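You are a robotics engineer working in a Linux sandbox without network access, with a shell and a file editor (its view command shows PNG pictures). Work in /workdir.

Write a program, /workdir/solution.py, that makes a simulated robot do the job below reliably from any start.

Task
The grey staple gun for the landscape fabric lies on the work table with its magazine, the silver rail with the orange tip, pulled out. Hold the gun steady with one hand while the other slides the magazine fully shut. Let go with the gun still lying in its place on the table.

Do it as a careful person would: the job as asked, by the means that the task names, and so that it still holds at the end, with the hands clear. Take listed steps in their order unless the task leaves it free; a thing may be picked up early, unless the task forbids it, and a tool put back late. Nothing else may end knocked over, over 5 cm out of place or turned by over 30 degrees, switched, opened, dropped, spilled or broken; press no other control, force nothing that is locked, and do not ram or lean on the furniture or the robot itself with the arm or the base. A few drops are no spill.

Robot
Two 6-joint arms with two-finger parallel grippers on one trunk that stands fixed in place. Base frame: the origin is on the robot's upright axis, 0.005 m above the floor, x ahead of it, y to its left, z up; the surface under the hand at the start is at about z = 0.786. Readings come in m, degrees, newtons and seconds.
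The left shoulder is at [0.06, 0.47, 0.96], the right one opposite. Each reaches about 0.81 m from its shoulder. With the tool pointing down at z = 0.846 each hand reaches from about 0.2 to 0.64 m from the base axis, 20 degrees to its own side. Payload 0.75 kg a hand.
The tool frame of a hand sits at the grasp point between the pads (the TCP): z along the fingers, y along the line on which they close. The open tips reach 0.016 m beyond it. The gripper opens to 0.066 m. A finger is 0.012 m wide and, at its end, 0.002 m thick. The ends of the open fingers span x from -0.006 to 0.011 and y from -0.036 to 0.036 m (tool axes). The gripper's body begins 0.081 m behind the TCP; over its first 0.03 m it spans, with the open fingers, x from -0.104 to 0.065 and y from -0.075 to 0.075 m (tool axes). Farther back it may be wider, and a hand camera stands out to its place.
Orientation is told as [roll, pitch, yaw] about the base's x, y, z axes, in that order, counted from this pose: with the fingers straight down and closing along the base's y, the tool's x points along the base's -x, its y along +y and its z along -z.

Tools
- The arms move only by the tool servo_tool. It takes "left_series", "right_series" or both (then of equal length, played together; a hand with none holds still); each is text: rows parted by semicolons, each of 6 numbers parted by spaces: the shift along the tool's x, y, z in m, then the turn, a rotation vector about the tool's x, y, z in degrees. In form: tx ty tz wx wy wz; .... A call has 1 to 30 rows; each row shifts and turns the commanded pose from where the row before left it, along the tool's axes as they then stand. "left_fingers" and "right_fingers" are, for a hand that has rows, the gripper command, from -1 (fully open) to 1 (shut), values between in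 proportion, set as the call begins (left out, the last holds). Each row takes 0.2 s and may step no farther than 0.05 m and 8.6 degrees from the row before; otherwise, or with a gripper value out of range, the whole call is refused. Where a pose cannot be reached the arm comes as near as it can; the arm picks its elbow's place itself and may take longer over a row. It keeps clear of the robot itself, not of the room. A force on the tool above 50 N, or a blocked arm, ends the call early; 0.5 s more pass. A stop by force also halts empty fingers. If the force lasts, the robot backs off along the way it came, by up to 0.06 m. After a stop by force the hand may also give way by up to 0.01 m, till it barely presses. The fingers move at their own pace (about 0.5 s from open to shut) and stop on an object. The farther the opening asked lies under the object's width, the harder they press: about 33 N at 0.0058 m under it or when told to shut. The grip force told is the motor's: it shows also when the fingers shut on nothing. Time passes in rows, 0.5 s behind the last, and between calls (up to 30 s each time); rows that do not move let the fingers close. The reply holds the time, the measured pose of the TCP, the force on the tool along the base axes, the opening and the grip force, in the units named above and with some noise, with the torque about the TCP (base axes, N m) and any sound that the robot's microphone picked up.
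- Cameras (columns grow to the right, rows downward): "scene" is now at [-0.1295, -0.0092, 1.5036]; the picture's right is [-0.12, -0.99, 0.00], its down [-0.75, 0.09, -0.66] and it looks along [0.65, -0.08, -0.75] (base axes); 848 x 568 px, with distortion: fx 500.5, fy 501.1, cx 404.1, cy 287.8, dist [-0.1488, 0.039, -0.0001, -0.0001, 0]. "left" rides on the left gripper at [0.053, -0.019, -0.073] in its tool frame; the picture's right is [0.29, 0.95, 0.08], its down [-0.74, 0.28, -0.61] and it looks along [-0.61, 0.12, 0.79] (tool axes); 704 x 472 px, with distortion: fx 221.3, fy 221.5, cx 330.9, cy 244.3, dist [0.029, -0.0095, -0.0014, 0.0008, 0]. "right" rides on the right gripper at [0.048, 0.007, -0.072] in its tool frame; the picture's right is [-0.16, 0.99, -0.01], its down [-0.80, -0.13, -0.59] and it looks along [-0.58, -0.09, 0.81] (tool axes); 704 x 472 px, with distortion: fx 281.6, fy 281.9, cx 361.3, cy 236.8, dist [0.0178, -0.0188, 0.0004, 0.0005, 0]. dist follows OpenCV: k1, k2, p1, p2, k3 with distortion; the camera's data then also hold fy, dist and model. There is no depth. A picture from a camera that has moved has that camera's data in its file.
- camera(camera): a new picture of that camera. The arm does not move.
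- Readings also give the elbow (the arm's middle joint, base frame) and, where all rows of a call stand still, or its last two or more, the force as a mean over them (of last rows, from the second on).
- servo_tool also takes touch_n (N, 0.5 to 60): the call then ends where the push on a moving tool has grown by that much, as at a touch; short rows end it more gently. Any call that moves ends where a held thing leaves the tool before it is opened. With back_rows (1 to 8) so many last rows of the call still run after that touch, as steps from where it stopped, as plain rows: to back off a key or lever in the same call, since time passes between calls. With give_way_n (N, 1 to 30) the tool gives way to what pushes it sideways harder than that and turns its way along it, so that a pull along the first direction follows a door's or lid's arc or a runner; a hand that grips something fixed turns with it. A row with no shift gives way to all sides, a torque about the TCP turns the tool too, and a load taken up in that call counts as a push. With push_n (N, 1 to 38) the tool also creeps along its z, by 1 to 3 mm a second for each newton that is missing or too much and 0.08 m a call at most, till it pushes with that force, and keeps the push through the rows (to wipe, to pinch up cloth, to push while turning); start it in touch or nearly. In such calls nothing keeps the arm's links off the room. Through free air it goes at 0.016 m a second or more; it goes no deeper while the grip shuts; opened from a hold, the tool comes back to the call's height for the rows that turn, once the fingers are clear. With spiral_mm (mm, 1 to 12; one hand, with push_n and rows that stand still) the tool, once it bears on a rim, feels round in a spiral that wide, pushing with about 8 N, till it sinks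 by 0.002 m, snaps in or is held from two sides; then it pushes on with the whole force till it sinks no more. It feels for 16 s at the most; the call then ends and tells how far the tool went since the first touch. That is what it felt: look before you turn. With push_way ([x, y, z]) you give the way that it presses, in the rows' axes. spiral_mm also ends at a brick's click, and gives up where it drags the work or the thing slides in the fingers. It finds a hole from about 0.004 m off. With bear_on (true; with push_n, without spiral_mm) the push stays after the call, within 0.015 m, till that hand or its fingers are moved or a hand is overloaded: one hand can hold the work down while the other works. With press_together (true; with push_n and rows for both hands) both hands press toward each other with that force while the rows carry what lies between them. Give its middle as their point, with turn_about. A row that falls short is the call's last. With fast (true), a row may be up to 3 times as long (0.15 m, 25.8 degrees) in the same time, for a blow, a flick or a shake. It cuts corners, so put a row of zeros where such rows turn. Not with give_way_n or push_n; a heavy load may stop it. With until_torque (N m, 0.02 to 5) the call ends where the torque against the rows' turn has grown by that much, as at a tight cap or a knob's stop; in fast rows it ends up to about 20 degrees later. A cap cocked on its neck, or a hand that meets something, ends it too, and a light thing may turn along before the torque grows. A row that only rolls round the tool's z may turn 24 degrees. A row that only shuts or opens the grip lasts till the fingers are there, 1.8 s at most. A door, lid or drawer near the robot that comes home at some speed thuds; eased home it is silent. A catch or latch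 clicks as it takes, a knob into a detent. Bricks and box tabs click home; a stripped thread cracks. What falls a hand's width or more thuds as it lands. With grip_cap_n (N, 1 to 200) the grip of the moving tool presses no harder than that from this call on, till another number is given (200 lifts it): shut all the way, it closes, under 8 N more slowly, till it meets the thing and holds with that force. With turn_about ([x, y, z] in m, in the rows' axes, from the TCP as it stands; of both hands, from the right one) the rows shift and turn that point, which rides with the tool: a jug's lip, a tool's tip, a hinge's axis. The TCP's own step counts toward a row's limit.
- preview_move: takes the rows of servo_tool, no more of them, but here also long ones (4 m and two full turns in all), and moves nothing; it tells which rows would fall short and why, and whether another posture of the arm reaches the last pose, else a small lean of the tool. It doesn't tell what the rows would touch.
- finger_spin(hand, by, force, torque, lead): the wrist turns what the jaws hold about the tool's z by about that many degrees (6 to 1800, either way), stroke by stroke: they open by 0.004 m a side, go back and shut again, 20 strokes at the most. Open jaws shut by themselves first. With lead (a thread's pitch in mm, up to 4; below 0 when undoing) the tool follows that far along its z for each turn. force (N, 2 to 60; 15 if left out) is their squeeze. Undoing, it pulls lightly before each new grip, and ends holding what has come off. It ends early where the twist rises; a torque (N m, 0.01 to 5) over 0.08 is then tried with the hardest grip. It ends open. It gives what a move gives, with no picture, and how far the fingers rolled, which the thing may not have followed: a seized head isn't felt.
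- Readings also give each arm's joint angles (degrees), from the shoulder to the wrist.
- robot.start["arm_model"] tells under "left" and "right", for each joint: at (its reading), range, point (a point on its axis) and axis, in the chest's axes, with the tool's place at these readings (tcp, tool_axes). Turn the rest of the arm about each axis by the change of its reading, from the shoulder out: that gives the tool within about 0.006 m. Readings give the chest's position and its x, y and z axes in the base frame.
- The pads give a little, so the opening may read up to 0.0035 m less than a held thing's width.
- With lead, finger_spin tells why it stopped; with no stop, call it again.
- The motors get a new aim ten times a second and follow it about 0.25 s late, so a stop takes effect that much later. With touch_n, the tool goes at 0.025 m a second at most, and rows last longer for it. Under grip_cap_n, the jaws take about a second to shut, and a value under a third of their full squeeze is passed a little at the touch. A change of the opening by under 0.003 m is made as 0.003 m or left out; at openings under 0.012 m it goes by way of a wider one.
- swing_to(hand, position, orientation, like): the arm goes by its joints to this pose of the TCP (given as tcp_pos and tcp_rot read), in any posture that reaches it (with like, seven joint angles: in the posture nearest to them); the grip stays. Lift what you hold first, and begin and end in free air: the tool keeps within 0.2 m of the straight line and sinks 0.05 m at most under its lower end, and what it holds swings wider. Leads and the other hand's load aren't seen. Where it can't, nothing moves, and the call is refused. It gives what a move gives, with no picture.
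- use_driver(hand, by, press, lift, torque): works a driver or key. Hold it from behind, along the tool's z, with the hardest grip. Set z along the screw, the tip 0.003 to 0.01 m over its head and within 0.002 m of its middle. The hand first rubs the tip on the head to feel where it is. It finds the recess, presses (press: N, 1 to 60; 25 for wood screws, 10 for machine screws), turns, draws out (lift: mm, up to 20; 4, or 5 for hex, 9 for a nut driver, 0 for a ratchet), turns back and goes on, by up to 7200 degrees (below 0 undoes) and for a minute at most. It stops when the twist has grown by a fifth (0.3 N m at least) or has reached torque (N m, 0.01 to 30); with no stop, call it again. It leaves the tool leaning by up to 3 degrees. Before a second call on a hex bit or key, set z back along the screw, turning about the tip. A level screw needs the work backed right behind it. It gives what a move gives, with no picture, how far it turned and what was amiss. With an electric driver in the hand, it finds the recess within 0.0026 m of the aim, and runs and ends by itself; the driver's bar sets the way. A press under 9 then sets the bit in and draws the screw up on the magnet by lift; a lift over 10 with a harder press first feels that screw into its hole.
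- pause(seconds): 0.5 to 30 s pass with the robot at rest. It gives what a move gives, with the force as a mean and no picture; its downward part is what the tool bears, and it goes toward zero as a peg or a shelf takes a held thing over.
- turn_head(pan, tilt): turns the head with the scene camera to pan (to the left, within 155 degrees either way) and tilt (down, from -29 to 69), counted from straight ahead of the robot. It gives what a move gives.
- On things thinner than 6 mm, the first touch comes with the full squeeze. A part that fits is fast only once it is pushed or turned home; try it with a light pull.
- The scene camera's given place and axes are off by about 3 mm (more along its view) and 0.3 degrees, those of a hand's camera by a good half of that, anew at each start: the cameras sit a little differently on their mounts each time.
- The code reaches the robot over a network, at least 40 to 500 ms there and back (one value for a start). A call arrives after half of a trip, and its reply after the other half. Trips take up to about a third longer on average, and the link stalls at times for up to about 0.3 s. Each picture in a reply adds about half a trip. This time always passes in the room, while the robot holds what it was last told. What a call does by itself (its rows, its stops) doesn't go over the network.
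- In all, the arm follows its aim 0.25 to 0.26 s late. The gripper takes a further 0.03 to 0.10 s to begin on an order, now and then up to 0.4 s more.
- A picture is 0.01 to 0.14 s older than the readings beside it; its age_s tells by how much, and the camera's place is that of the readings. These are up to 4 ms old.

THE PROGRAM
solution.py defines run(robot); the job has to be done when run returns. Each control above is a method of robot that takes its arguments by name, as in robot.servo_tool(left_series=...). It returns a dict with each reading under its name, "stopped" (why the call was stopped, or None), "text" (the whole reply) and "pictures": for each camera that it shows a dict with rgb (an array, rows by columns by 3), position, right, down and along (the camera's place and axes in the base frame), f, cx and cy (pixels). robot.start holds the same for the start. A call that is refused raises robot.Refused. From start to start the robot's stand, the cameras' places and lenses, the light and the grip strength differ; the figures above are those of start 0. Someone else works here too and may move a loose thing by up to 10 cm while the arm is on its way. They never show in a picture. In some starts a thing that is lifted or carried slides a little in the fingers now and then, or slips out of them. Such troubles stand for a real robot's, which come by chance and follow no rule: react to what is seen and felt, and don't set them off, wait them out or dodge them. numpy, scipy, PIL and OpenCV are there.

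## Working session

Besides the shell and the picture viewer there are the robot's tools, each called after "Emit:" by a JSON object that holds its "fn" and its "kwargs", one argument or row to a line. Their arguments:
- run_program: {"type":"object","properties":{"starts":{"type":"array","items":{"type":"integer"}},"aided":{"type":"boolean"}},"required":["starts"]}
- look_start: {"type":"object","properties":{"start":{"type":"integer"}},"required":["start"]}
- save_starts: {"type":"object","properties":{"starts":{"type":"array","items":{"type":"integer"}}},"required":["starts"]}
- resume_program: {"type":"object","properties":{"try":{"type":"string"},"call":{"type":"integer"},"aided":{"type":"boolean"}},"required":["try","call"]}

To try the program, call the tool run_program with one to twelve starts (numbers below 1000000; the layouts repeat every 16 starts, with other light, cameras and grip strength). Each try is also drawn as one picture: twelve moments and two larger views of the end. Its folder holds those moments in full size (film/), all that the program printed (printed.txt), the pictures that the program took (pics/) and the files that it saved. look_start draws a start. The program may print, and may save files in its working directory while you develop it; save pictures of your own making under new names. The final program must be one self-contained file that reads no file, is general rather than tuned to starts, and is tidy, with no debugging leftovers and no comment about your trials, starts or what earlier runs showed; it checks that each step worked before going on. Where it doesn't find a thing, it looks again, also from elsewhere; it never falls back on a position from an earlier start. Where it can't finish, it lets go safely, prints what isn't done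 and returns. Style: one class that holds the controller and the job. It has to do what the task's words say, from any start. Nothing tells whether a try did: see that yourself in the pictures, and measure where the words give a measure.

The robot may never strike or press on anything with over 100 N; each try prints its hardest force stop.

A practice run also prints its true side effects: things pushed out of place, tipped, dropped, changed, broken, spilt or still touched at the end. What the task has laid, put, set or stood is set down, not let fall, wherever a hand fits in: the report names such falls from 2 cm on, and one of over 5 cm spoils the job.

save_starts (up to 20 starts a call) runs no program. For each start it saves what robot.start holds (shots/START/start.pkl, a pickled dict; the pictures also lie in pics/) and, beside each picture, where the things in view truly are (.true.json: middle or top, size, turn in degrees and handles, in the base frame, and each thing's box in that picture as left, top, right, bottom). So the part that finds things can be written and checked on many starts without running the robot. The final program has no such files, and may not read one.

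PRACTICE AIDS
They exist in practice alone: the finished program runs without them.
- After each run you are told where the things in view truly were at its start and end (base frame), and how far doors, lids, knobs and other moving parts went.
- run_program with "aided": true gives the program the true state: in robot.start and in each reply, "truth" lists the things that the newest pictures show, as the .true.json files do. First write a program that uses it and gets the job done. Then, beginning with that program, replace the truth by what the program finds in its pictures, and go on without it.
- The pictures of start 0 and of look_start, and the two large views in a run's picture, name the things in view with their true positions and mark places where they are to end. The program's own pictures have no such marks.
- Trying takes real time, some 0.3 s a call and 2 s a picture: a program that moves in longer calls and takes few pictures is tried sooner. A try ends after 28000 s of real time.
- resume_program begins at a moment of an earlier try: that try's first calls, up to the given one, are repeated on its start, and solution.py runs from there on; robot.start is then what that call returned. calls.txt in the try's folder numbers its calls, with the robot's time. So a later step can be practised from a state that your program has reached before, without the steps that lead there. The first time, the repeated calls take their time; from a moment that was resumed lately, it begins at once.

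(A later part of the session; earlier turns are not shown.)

```bash
cd /workdir && ls && ls runs && cat dev/main.py
```

```text
dev
pics
runs
shots
solution.py
start0
002_start1
003_start0
003_start6
004_start0
004_start11
004_start6
005_start1
005_start6
"""Hold the staple gun with one hand and slide its magazine shut with the other.

A shape model of the gun is fitted to the edges in every picture. One Kalman
filter holds the gun's pose, its size, the magazine's travel and how far each
camera is from where it is read, so each hand is steered by what it sees.

Gun frame: origin on the table under the casing's middle, x the way the
magazine pulls out, y toward the sole, z up. Model lengths are in millimetres.
"""
import cv2
import numpy as np
from scipy.ndimage import map_coordinates
from scipy.spatial.transform import Rotation

MM = 0.001
UP = np.array([0.0, 0.0, 1.0])
LEVEL = np.array([1.0, 1.0, 0.0])
HANDS = ("left", "right")

# Mixes of log red, green and blue that rise from a part toward its surroundings.
GREY, DARK, ORANGE = range(3)
COLOUR_MIXES = np.array([[1.3, 0, -1], [0.33, 0.33, 0.33], [-1.2, 1.2, 0]], np.float32)

# Parts: outline (anticlockwise; the hand hole clockwise), bottom, top, colour.
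CASING = ([(-86.5, 69), (-86.5, -48), (-83.5, -58), (-77, -64.5), (-68, -67), (-53, -67),
           (-46, -64), (-42, -58), (-35, -42), (-20.5, -26), (-2, -17), (77.5, -12),
           (83, -7.5), (84.5, -2), (86, 69.5)], 3, 27, GREY)
HOLE = ([(-30.5, 20), (-28, 32), (-17.5, 38.5), (54, 38.5), (62.5, 34), (66.5, 22), (62, 9.5),
         (52.5, 4.5), (-13.5, 1), (-27, 5.5)], 3, 27, GREY)
LEVER = ([(-40, -55.5), (82.5, -107), (86, -103.5), (84, -95.5), (-36, -43)], 3, 23, DARK)
LABEL = ([(-23, 45.2), (68.7, 45.2), (68.7, 60.5), (-23, 60.5)], 29.3, 29.3, DARK)
SCREWS = [([(x + 3.3 * np.cos(a), y + 3.3 * np.sin(a)) for a in np.arange(8) * np.pi / 4],
           29.3, 29.3, DARK) for x, y in ((-73, 56), (-42, 11.3), (-59.7, -48.3), (75, 21))]
TIP = ([(87, 46), (97.6, 46), (97.6, 68), (87, 68)], 3.7, 25.3, ORANGE)
CATCH = ([(88.3, 39.4), (98.4, 39.4), (98.4, 46), (88.3, 46)], 8, 22.5, ORANGE)
RAIL = [(85, 48), (175, 48), (175, 67), (85, 67)]
FULL_TRAVEL = 101.5
SHUT_TRAVEL = 3.0
BAR_WIDTH = 31.0
HOLD_POINT = np.array([20.0, 54.0, 14.0])
PUSH_POINT = np.array([98.0, 57.0, 17.0])

# Layout of the filter's state; a camera's error is a shift and a rotation vector.
PLACE, YAW, SIZE, TRAVEL = slice(0, 3), 3, 4, 5
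ERROR = {"left": slice(6, 12), "right": slice(12, 18), "scene": slice(18, 24)}
STATES = 24
# Table height that goes with size 1. It seeds the search; the cameras then measure it.
USUAL_TABLE = 0.79

# Tool frame, in metres: sections (x from, x to, thickness, z) through a finger,
# the spot between the finger ends, and their corner on the camera's side.
FINGER = [(-0.007, 0.011, 0.002, 0.016), (-0.020, 0.021, 0.016, -0.024),
          (-0.020, 0.026, 0.032, -0.036), (-0.020, 0.030, 0.036, -0.066)]
BETWEEN_TIPS = np.array([0.002, 0.0, 0.016])
TIP_CORNER = np.array([0.011, 0.0, 0.016])
FULL_OPENING = 0.066

# Leans in degrees (away from the other hand, across the gun); later ones reach farther.
# The holder's lean across keeps its outer finger off the rail, which lies bare in the sole.
HOLD_LEANS = [(15, 18), (22, 20), (30, 22), (36, 25)]
PUSH_LEANS = [(35, 0), (35, 8), (35, 16), (35, 24), (36, 30), (40, 35)]


class Setback(Exception):
    """A step did not work out."""


class StapleGunJob:
    def __init__(self, robot):
        self.robot = robot
        self.reading = robot.start
        self.aim = {hand: self.read_pose(hand) for hand in HANDS}
        self.home = dict(self.aim)
        self.mounts = {}
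        for hand, (position, axes) in self.aim.items():
            picture = robot.start["pictures"][hand]
            lens = self.lens_axes(picture)
            self.mounts[hand] = lens @ (position - picture["position"]), lens @ axes
        self.edges = self.sample_edges()
        self.state = self.cov = None
        self.holder = self.pusher = None
        self.rest = self.hold_pose = self.hold_aim = None
        self.lowered = False

    # ---------------------------------------------------------------- geometry

    @staticmethod
    def turn(vector):
        return Rotation.from_rotvec(vector).as_matrix()

    @staticmethod
    def lens_axes(picture):
        return np.array([picture["right"], picture["down"], picture["along"]])

    @staticmethod
    def to_pixels(view, points):
        """Pixels of points given in the camera's axes."""
        depth = np.maximum(points[..., 2], 0.004)
        x, y = points[..., 0] / depth, points[..., 1] / depth
        k1, k2, p1, p2, k3 = view.get("dist", np.zeros(5))
        corner = np.hypot(*view["rgb"].shape[:2]) / 2 / view["f"]
        r2 = np.minimum(x * x + y * y, 1.2 * corner ** 2)
        gain = 1 + r2 * (k1 + r2 * (k2 + r2 * k3)) + 2 * (p1 * y + p2 * x)
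        return np.stack([view["f"] * (x * gain + p2 * r2) + view["cx"],
                         view.get("fy", view["f"]) * (y * gain + p1 * r2) + view["cy"]], -1)

    def gun_axes(self):
        return self.turn(self.state[YAW] * UP)

    def on_gun(self, points, sliding=False, state=None):
        """Base-frame places of model points; sliding ones ride on the magazine."""
        state = self.state if state is None else state
        points = points + np.multiply.outer(sliding, [state[TRAVEL], 0, 0])
        return state[PLACE] + state[SIZE] * MM * points @ self.turn(state[YAW] * UP).T

    def project(self, view, state, points, sliding):
        error = state[ERROR[view["name"]]]
        offsets = self.on_gun(points, sliding, state) - view["pivot"] - error[:3]
        offsets = offsets @ self.turn(error[3:]) + view["pivot"] - view["position"]
        return self.to_pixels(view, offsets @ self.lens_axes(view).T)

    @staticmethod
    def sample_edges():
        """Points along the parts' rims; rim is +1 on top, -1 below and 0 for a print."""
        rows = []
        for outline, bottom, top, colour in (CASING, HOLE, LEVER, LABEL, TIP, CATCH, *SCREWS):
            corners = np.array(outline, float)
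            rims = [(top, 0)] if top == bottom else [(top, 1), (bottom, -1)]
            for a, b in zip(corners, np.roll(corners, -1, 0)):
                length = np.linalg.norm(b - a)
                count = max(1, round(length / (2 if colour == ORANGE else 4)))
                for share in (np.arange(count) + 0.5) / count:
                    for height, rim in rims:
                        rows.append([*(a + share * (b - a)), height, *(b - a) / length, 0, rim, colour])
        rows = np.array(rows)
        return rows[:, :3], rows[:, 3:6], rows[:, 6], rows[:, 7].astype(int)

    # ------------------------------------------------------------------ vision

    def make_view(self, name, picture):
        """A picture with its colour maps and a mask of what the fingers leave free."""
        view = dict(picture, name=name, pivot=np.array(picture["position"]))
        smooth = cv2.GaussianBlur(picture["rgb"].astype(np.float32), (0, 0), 0.8)
        view["maps"] = np.log(smooth + 15) @ COLOUR_MIXES.T
        free = np.ones(smooth.shape[:2], np.uint8)
        if name in HANDS:
            tcp, axes = self.mounts[name]
            view["pivot"] += tcp @ self.lens_axes(picture)
            half = self.reading[name + "_opening"] / 2
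            for side in (-1, 1):
                rings = np.array([[(x, side * (half + y), z) for x in (x0, x1) for y in (-MM, thick)]
                                  for x0, x1, thick, z in FINGER])
                pixels = self.to_pixels(view, rings @ axes.T + tcp).astype(np.int32)
                for pair in zip(pixels, pixels[1:]):
                    cv2.fillConvexPoly(free, cv2.convexHull(np.vstack(pair)), 0)
        view["free"] = cv2.erode(free, np.ones((7, 7)), borderValue=0) > 0
        return view

    @staticmethod
    def pick(image, pixels, *channel):
        columns = np.clip(np.rint(pixels[..., 0]), 0, image.shape[1] - 1).astype(int)
        rows = np.clip(np.rint(pixels[..., 1]), 0, image.shape[0] - 1).astype(int)
        return image[(rows, columns, *channel)]

    def silhouette(self, view, state, *bodies):
        """Mask of bodies, each a part followed by the holes through it."""
        mask = np.zeros(view["free"].shape, np.uint8)
        for body in bodies:
            rims = [[np.rint(self.project(view, state, np.insert(np.array(outline, float), 2, z, 1),
                                          colour == ORANGE)).astype(np.int32) for z in (bottom, top)]
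                    for outline, bottom, top, colour in body]
            for face in zip(*rims):
                cv2.fillPoly(mask, face, 1)
            for low, high in rims:
                for wall in np.stack([low, high, np.roll(high, 1, 0), np.roll(low, 1, 0)], 1):
                    cv2.fillPoly(mask, [wall], 1)
        return mask > 0

    def expected_edges(self, view, state):
        """Pixel, outward normal, colour and Jacobian of each edge point that should show."""
        points, tangents, rims, colours = self.edges
        sliding = colours == ORANGE
        pixels = self.project(view, state, points, sliding)
        along = self.project(view, state, points + tangents, sliding) - pixels
        normals = along[:, ::-1] * [-1, 1] / (np.linalg.norm(along, axis=1, keepdims=True) + 1e-9)
        walls = np.cross(tangents, UP) @ self.turn(state[YAW] * UP).T
        facing = np.sum(walls * (view["position"] - self.on_gun(points, sliding, state)), 1)
        gun = self.silhouette(view, state, [CASING, HOLE], [LEVER])
        tip = self.silhouette(view, state, [TIP], [CATCH])
        outside = pixels + 2.5 * normals
        hidden = self.pick(tip, outside) | (self.pick(gun, outside) & ~sliding) | (rims * facing > 0)
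        shows = ((rims == 0) | ~hidden) & self.pick(view["free"], pixels)
        points, sliding, pixels = points[shows], sliding[shows], pixels[shows]
        jacobian = np.stack([(self.project(view, state + step, points, sliding) - pixels) / 1e-5
                             for step in 1e-5 * np.eye(STATES)], -1)
        return pixels, normals[shows], colours[shows], jacobian

    def search(self, view, state, cov):
        """The likeliest state among draws from the prior, narrowed down in rounds."""
        random = np.random.default_rng(0)
        root = np.linalg.cholesky(cov)
        best = np.zeros((1, STATES))
        for spread, reach in ((1.2, 8), (0.5, 5), (0.25, 3), (0.12, 2)):
            pixels, normals, colours, jacobian = self.expected_edges(view, state + root @ best[0])
            draws = best[random.integers(len(best), size=800)]
            draws = np.vstack([best, draws + spread * random.standard_normal(draws.shape)])
            moved = pixels + np.tensordot(draws - best[0], jacobian @ root, (1, 2))
            contrast = (self.pick(view["maps"], moved + reach * normals, colours)
                        - self.pick(view["maps"], moved - reach * normals, colours))
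            scores = np.sum(np.tanh(contrast / 0.3) * self.pick(view["free"], moved), 1)
            best = draws[np.argsort(0.1 * np.sum(draws ** 2, 1) - scores)[:12]]
        return state + root @ best[0]

    @staticmethod
    def find_edges(view, pixels, normals, colours, reach):
        """Offset along its normal to the best edge near each point, and whether there is one."""
        offsets = np.arange(-reach - 1.5, reach + 1.6, 0.25)
        lines = pixels[:, None] + offsets[:, None] * normals[:, None]
        channel = np.broadcast_to(colours[:, None], lines.shape[:2])
        profiles = map_coordinates(view["maps"], [lines[..., 1], lines[..., 0], channel],
                                   order=1, mode="nearest")
        rises, offsets = profiles[:, 12:] - profiles[:, :-12], offsets[6:-6]
        best = np.argmax(rises * (1 - 0.2 * (offsets / reach) ** 2), 1)
        return offsets[best], (rises[np.arange(len(best)), best] > 0.1) & (abs(offsets[best]) < reach)

    def fit(self, view, prior, cov):
        """Kalman update from one picture: state, covariance, shares of gun and tip edges met."""
        state = self.search(view, prior, cov)
        information = np.linalg.inv(cov)
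        for reach in (8, 6, 4, 4, 4):
            pixels, normals, colours, jacobian = self.expected_edges(view, state)
            if len(pixels) < 20:
                return prior, cov, 0.0, 0.0
            offsets, found = self.find_edges(view, pixels, normals, colours, reach)
            slopes = np.einsum("ni,nij->nj", normals, jacobian)
            noise = np.hypot(0.6, 0.5 * MM * np.linalg.norm(slopes[:, PLACE], axis=1))
            step = np.zeros(STATES)
            for _ in range(4):
                misfit = (offsets - slopes @ step) / noise
                weighted = slopes.T * found / (6 * noise ** 2 * (1 + (misfit / 1.5) ** 2))
                hessian = information + weighted @ slopes
                step = np.linalg.solve(hessian, weighted @ offsets + information @ (prior - state))
            state = state + step
        met = found & (abs(misfit) < 2.5)
        gun, tip = (met[part].sum() / max(part.sum(), 10)
                    for part in (colours != ORANGE, colours == ORANGE))
        return state, np.linalg.inv(hessian), gun, tip

    def candidates(self, view):
        """Rough gun states, from matching its plan to the scene picture laid flat."""
        cell, half = 0.005, 46
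        level = USUAL_TABLE + 15 * MM
        xs, ys = np.arange(-0.1, 1.0, cell), np.arange(-0.8, 0.8, cell)
        plane = np.stack([*np.meshgrid(xs, ys), np.full((len(ys), len(xs)), level)], -1)
        pixels = self.to_pixels(view, (plane - view["position"]) @ self.lens_axes(view).T)
        flat = self.pick(view["maps"], pixels, GREY) + 0.3 * self.pick(view["maps"], pixels, DARK)
        slopes = np.array(np.gradient(cv2.GaussianBlur(flat, (0, 0), 1)))
        slopes *= self.pick(view["free"], pixels) / np.hypot(0.08, np.hypot(*slopes))
        troughs = np.gradient(slopes[0], axis=0) + np.gradient(slopes[1], axis=1)
        height = view["position"][2]
        found = []
        for size in (0.9, 0.95, 1.0, 1.05, 1.1, 1.15):
            zoom = (height - level) / (height - level * size)
            for yaw in np.radians(np.arange(0, 360, 8)):
                to_cells = self.turn(yaw * UP)[:2, :2].T * zoom * size * MM / cell
                plan = np.zeros((2 * half + 1, 2 * half + 1), np.float32)
                for outline, fill in ((CASING[0], 1), (LEVER[0], 1), (RAIL, 0.7), (HOLE[0], 0.5)):
                    cv2.fillPoly(plan, [np.rint(outline @ to_cells + half).astype(np.int32)], fill)
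                scores = cv2.filter2D(troughs, -1, plan / (zoom * size))
                _, score, _, (column, row) = cv2.minMaxLoc(scores)
                state = np.zeros(STATES)
                state[PLACE] = view["position"] + (plane[row, column] - view["position"]) / zoom
                state[2:6] = USUAL_TABLE * size, yaw, size, FULL_TRAVEL
                found.append((score, state))
        return [state for _, state in sorted(found, key=lambda entry: -entry[0])[:6]]
< truncated lines 291-324 >
...0] = ways[1, 1] = shift
        ways[2, PLACE] = turn * np.cross(UP, self.state[PLACE] - self.on_gun(HOLD_POINT))
        ways[2, YAW], ways[3, TRAVEL] = turn, travel
        return self.cov + ways.T @ ways

    def look(self, camera, gun=0.6, tip=0.0):
        """Update the filter from a new picture, if it shows these shares of the edges."""
        view = self.make_view(camera, self.take(camera))
        for doubt in (1, 4):
            state, cov, gun_met, tip_met = self.fit(view, self.state, doubt * self.cov)
            if gun_met >= gun and tip_met >= tip:
                self.state, self.cov = state, cov
                return True
        return False

    def gun_drift(self, state):
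        """How far the gun's ends lie from where they do in another state."""
        ends = np.array([(-86.0, 0, 0), (86.0, 54, 0)])
        gaps = (self.on_gun(ends) - self.on_gun(ends, state=state)) * LEVEL
        return np.linalg.norm(gaps, axis=1).max()

    def check_unmoved(self):
        view = self.make_view("scene", self.take("scene"))
        state, _, gun, _ = self.fit(view, self.state, self.loosened(0.01, 0.05))
        if gun < 0.55 or self.gun_drift(state) > 0.006:
            raise Setback("the gun is no longer where it was seen")

    # ------------------------------------------------------------------ motion

    def read_pose(self, hand):
        turn = Rotation.from_euler("xyz", self.reading[hand + "_tcp_rot"], degrees=True)
        return np.array(self.reading[hand + "_tcp_pos"]), turn.as_matrix() @ np.diag([-1, 1, -1])

    def true_pose(self, hand):
        """The reading, corrected by what the hand's camera has seen."""
        position, axes = self.read_pose(hand)
        error = self.state[ERROR[hand]]
        return position + error[:3], self.turn(error[3:]) @ axes

    def spot(self, hand):
        """Where the working spot of a hand's fingers is."""
        position, axes = self.true_pose(hand)
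        return position + axes @ (BETWEEN_TIPS if hand == self.holder else TIP_CORNER)

    def shifted(self, hand, shift):
        return self.aim[hand][0] + shift, self.aim[hand][1]

    def steered(self, hand, goal, axes=None):
        """The aim that brings the working spot to goal if the arm trails as it does now."""
        position, now = self.true_pose(hand)
        axes = now if axes is None else axes
        tcp = goal - axes @ now.T @ (self.spot(hand) - position)
        return self.aim[hand][0] + tcp - position, self.aim[hand][1] @ now.T @ axes

    def move(self, aims, pace=0.025, openings=None, still=0):
        """Take the hands straight to their aims, pace metres a row; False if cut short."""
        shifts = {hand: aims[hand][0] - self.aim[hand][0] for hand in aims}
        turns = {hand: Rotation.from_matrix(self.aim[hand][1].T @ aims[hand][1]).as_rotvec()
                 for hand in aims}
        count = min(28, 1 + int(max(max(np.linalg.norm(shifts[hand]) / pace,
                                        np.linalg.norm(turns[hand]) / 0.12) for hand in aims)))
        order = {hand + "_fingers": float(np.clip(1 - 2 * opening / FULL_OPENING, -1, 1))
                 for hand, opening in (openings or {}).items()}
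        for hand in aims:
            shift, turn = shifts[hand] / count, turns[hand] / count
            rows = [[*(shift @ self.aim[hand][1] @ self.turn(turn * i)), *np.degrees(turn)]
                    for i in range(count)] + [[0] * 6] * still
            order[hand + "_series"] = ";".join(" ".join(f"{x:.5f}" for x in row) for row in rows)
        self.reading = self.robot.servo_tool(**order)
        whole = not self.reading["stopped"] and "out of reach" not in self.reading["text"]
        self.aim.update(aims if whole else {hand: self.read_pose(hand) for hand in aims})
        if self.cov is not None:
            for hand in aims:
                change = np.linalg.norm(shifts[hand]) + 0.1 * np.linalg.norm(turns[hand])
                drift = [0.0005 + 0.015 * change] * 3 + [0.008 + 0.15 * change] * 3
                self.cov[ERROR[hand], ERROR[hand]] += np.diag(np.square(drift))
        return whole

    def stretch(self, hand, goal, axes):
        """The share of its full length that an arm needs to put its fingertips at goal."""
        model = self.robot.start["arm_model"][hand]
        shoulder, elbow, wrist = np.array(model["point"])[[1, 3, 5]]
        length = np.linalg.norm(elbow - shoulder) + np.linalg.norm(wrist - elbow)
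        wanted = goal - axes @ (BETWEEN_TIPS + np.linalg.norm(model["tcp"] - wrist) * UP)
        return np.linalg.norm(wanted - self.robot.start["chest position"] - shoulder) / length

    def working_axes(self, hand, point, leans):
        """Tool axes that close across the gun, camera inward, leaning no more than reach needs."""
        along = self.gun_axes()[:, 0]
        inward = along if hand == self.holder else -along
        upright = np.column_stack([inward, np.cross(inward, UP), -UP])
        for away, across in np.radians(leans):
            axes = self.turn(across * along) @ upright @ self.turn([0, away, 0])
            if self.stretch(hand, self.on_gun(point), axes) < 0.86:
                break
        return axes

    # --------------------------------------------------------------------- job

    def find_gun(self):
        """Look for the gun, if need be with the hands drawn aside and the head turned."""
        if self.detect(self.take("scene")):
            return
        for stage, pan in ((1, 0), (2, 0), (3, 25), (3, -25)):
            self.move({hand: (self.home[hand][0] + stage * np.array([-0.03, 0.07 * side, 0.01]),
                              self.home[hand][1]) for hand, side in zip(HANDS, (1, -1))})
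            self.robot.turn_head(pan=pan, tilt=52)
            if self.detect(self.take("scene")):
                return
        raise Setback("the staple gun with its orange tip was not found")

    def bar_opening(self):
        return BAR_WIDTH * MM * self.state[SIZE] + 0.021

    def hover(self):
        """Bring one hand over the bar beside the hand hole and the other behind the tip."""
        along = self.gun_axes()[:, 0]
        self.holder, self.pusher = HANDS if along[1] < 0 else HANDS[::-1]
        goals = {self.holder: (self.on_gun(HOLD_POINT) + 0.1 * UP,
                               self.working_axes(self.holder, HOLD_POINT, HOLD_LEANS)),
                 self.pusher: (self.on_gun(PUSH_POINT, True) + 0.05 * along + 0.085 * UP,
                               self.working_axes(self.pusher, PUSH_POINT, PUSH_LEANS))}
        self.move({hand: self.steered(hand, *goal) for hand, goal in goals.items()},
                  openings={self.holder: self.bar_opening(), self.pusher: 0})
        self.check_unmoved()
        if not self.look(self.holder):
            raise Setback("the holding hand does not see the gun")
        self.look(self.pusher, gun=0, tip=0.6)

    def take_hold(self):
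        """Lower one finger into the hand hole, the other beside the sole, and grip the bar."""
        hand = self.holder
        self.lowered = True
        axes = self.working_axes(hand, HOLD_POINT, HOLD_LEANS)
        for height in (0.065, 0.042, 0.034, 0.031, 0.029):
            goal = self.on_gun(HOLD_POINT) + height * UP
            self.move({hand: self.steered(hand, goal, axes if height > 0.04 else None)}, 0.015)
            self.check_unmoved()
            if not self.look(hand):
                raise Setback("the holding hand lost sight of the gun")
            miss = (self.spot(hand) - self.on_gun(HOLD_POINT)) @ self.gun_axes()
            if np.all(abs(miss) < [0.006, 0.003, 0.04]):
                break
        else:
            raise Setback("the holding hand does not get over the bar")
        self.rest = self.state.copy()
        for _ in range(3):
            self.move({hand: self.steered(hand, self.on_gun(HOLD_POINT))}, 0.008)
            self.cov = self.loosened(0.001, 0.005)
            seen = self.look(hand)
            miss = (self.spot(hand) - self.on_gun(HOLD_POINT)) @ self.gun_axes()
            if not seen or np.any(abs(miss) > [0.015, 0.009, 0.012]):
                raise Setback("the fingers did not come down astride the bar")
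            if miss[2] < 0.0025:
                break
        self.move({hand: self.aim[hand]}, openings={hand: 0}, still=2)
        self.cov = self.loosened(0.003, 0.03)
        width = self.reading[hand + "_opening"] / (BAR_WIDTH * MM * self.state[SIZE])
        if not (0.8 < width < 1.4 and self.reading[hand + "_finger_force"] > 5 and self.look(hand)):
            raise Setback("the fingers did not close on the bar")
        self.hold_pose, self.hold_aim = self.read_pose(hand), self.aim[hand]

    def braced(self):
        """The holder's aim that takes back what it has given way in the table's plane."""
        position, axes = self.read_pose(self.holder)
        twist = Rotation.from_matrix(self.hold_pose[1] @ axes.T).as_rotvec() * UP
        return (self.aim[self.holder][0] + 0.8 * (self.hold_pose[0] - position) * LEVEL,
                self.turn(0.8 * twist) @ self.aim[self.holder][1])

    def tip_miss(self):
        """The pushing fingers' place from the middle of the orange tip's end, in gun axes."""
        return (self.spot(self.pusher) - self.on_gun(PUSH_POINT, True)) @ self.gun_axes()

    def approach_tip(self):
        """Glide down to just behind the orange tip, with the fingers shut."""
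        hand = self.pusher
        axes = self.working_axes(hand, PUSH_POINT, PUSH_LEANS)
        for gap, height in ((0.04, 0.04), (0.027, 0.016), (0.016, 0.004), (0.008, 0), (0.005, 0),
                            (0.003, 0)):
            goal = self.on_gun(PUSH_POINT, True) + self.gun_axes() @ [gap, 0, height]
            self.move({hand: self.steered(hand, goal, axes if height > 0.01 else None)}, 0.012,
                      openings={hand: 0})
            if not self.look(hand, gun=0, tip=0.5):
                raise Setback("the pushing hand does not see the orange tip")
            if np.all(abs(self.tip_miss()) < [0.012, 0.003, 0.003]):
                return

    def push_home(self):
        """Slide the magazine in by short steps till it is seen to be in and goes no farther."""
        hand = self.pusher
        line = self.on_gun(PUSH_POINT)
        trail = self.aim[hand][0] - self.read_pose(hand)[0]
        stalls = 0
        for _ in range(40):
            along, across, _ = self.gun_axes().T
            before, miss, scale = self.state[TRAVEL], self.tip_miss(), MM * self.state[SIZE]
            stride = np.clip((before - 28) * scale + miss[0], 0.006, 0.018)
            tip = self.on_gun(PUSH_POINT, True)
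            straighten = np.clip((line - tip) @ across, -0.003, 0.003)
            goal = tip + (miss[0] - stride) * along + straighten * across
            whole = self.move({hand: self.steered(hand, goal), self.holder: self.braced()}, 0.005)
            self.state[TRAVEL] = max(0, before + min(0, self.tip_miss()[0]) / scale)
            self.cov = self.loosened(0.0015, 0.015, 3)
            seen = self.look(hand, gun=0, tip=0.4)
            stalls = stalls + 1 if miss[0] < 0.004 and before - self.state[TRAVEL] < 1.2 else 0
            load = np.linalg.norm(self.aim[hand][0] - self.read_pose(hand)[0] - trail)
            slipping = (np.any(abs(self.tip_miss()[1:]) > 0.01)
                        or self.reading[self.holder + "_opening"] < 0.7 * BAR_WIDTH * scale)
            done = stalls >= (1 if self.state[TRAVEL] < SHUT_TRAVEL else 5)
            if done or slipping or load > 0.06 or not (whole and seen):
                break
        unloaded = self.read_pose(hand)[0], self.aim[hand][1]
        self.move({hand: unloaded, self.holder: self.hold_aim}, 0.006)

    def shut_magazine(self):
        """Push, draw back and see whether the latch has taken; a spring opens it if not."""
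        for _ in range(2):
            self.approach_tip()
            self.push_home()
            self.move({self.pusher: self.shifted(self.pusher, self.gun_axes() @ [0.03, 0, 0.02])}, 0.008)
            self.move({self.pusher: self.shifted(self.pusher, self.gun_axes() @ [0.02, 0, 0.04])})
            if self.is_shut():
                return
        raise Setback("the magazine did not latch")

    def is_shut(self):
        """Measure the magazine's travel anew, in the first camera that shows gun and tip."""
        self.cov = self.loosened(0.002, 0.02)
        for camera in (self.pusher, "scene", self.holder):
            view = self.make_view(camera, self.take(camera))
            prior = self.state.copy()
            prior[TRAVEL] = self.scan_travel(view, self.fit(view, prior, self.cov)[0])
            state, cov, gun, tip = self.fit(view, prior, self.loosened(0, 0, 4))
            if gun > 0.55 and tip > 0.6:
                self.state, self.cov = state, cov
                return state[TRAVEL] < SHUT_TRAVEL
        raise Setback("no camera shows whether the magazine is shut")

    def put_straight(self):
        """Slide the held gun back to where it lay, if the work has shifted it."""
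        for _ in range(2):
            self.cov = self.loosened(0.005, 0.05)
            if not self.look("scene", gun=0.5) or self.gun_drift(self.rest) < 0.008:
                return
            back = self.turn((self.rest[YAW] - self.state[YAW]) * UP)
            arm = self.true_pose(self.holder)[0] - self.state[PLACE]
            shift = (self.rest[PLACE] - self.state[PLACE] + back @ arm - arm) * LEVEL
            position, axes = self.shifted(self.holder, shift)
            self.move({self.holder: (position, back @ axes)}, 0.004)

    def let_go(self):
        """Open the holding hand and lift both hands clear."""
        if not self.lowered:
            return
        if self.hold_pose is not None:
            self.put_straight()
        self.move({self.holder: self.aim[self.holder]}, openings={self.holder: self.bar_opening()},
                  still=2)
        for hand in (self.holder, self.pusher):
            rise = self.state[2] + 0.13 - self.aim[hand][0][2]
            self.move({hand: self.shifted(hand, max(rise, 0) * UP)}, 0.015)
        self.lowered, self.hold_pose = False, None

    def run(self):
        trouble = None
        for _ in range(6):
            try:
                self.find_gun()
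                if self.state[TRAVEL] >= SHUT_TRAVEL:
                    self.hover()
                    self.take_hold()
                    self.shut_magazine()
                    self.let_go()
                    if not self.is_shut():
                        raise Setback("the magazine opened again")
                print("The magazine is shut and the gun lies on the table.")
                return
            except (Setback, self.robot.Refused) as error:
                trouble = str(error)
                self.let_go()
        print(f"Not done: the magazine is not known to be shut; {trouble}.")


def run(robot):
    StapleGunJob(robot).run()
```

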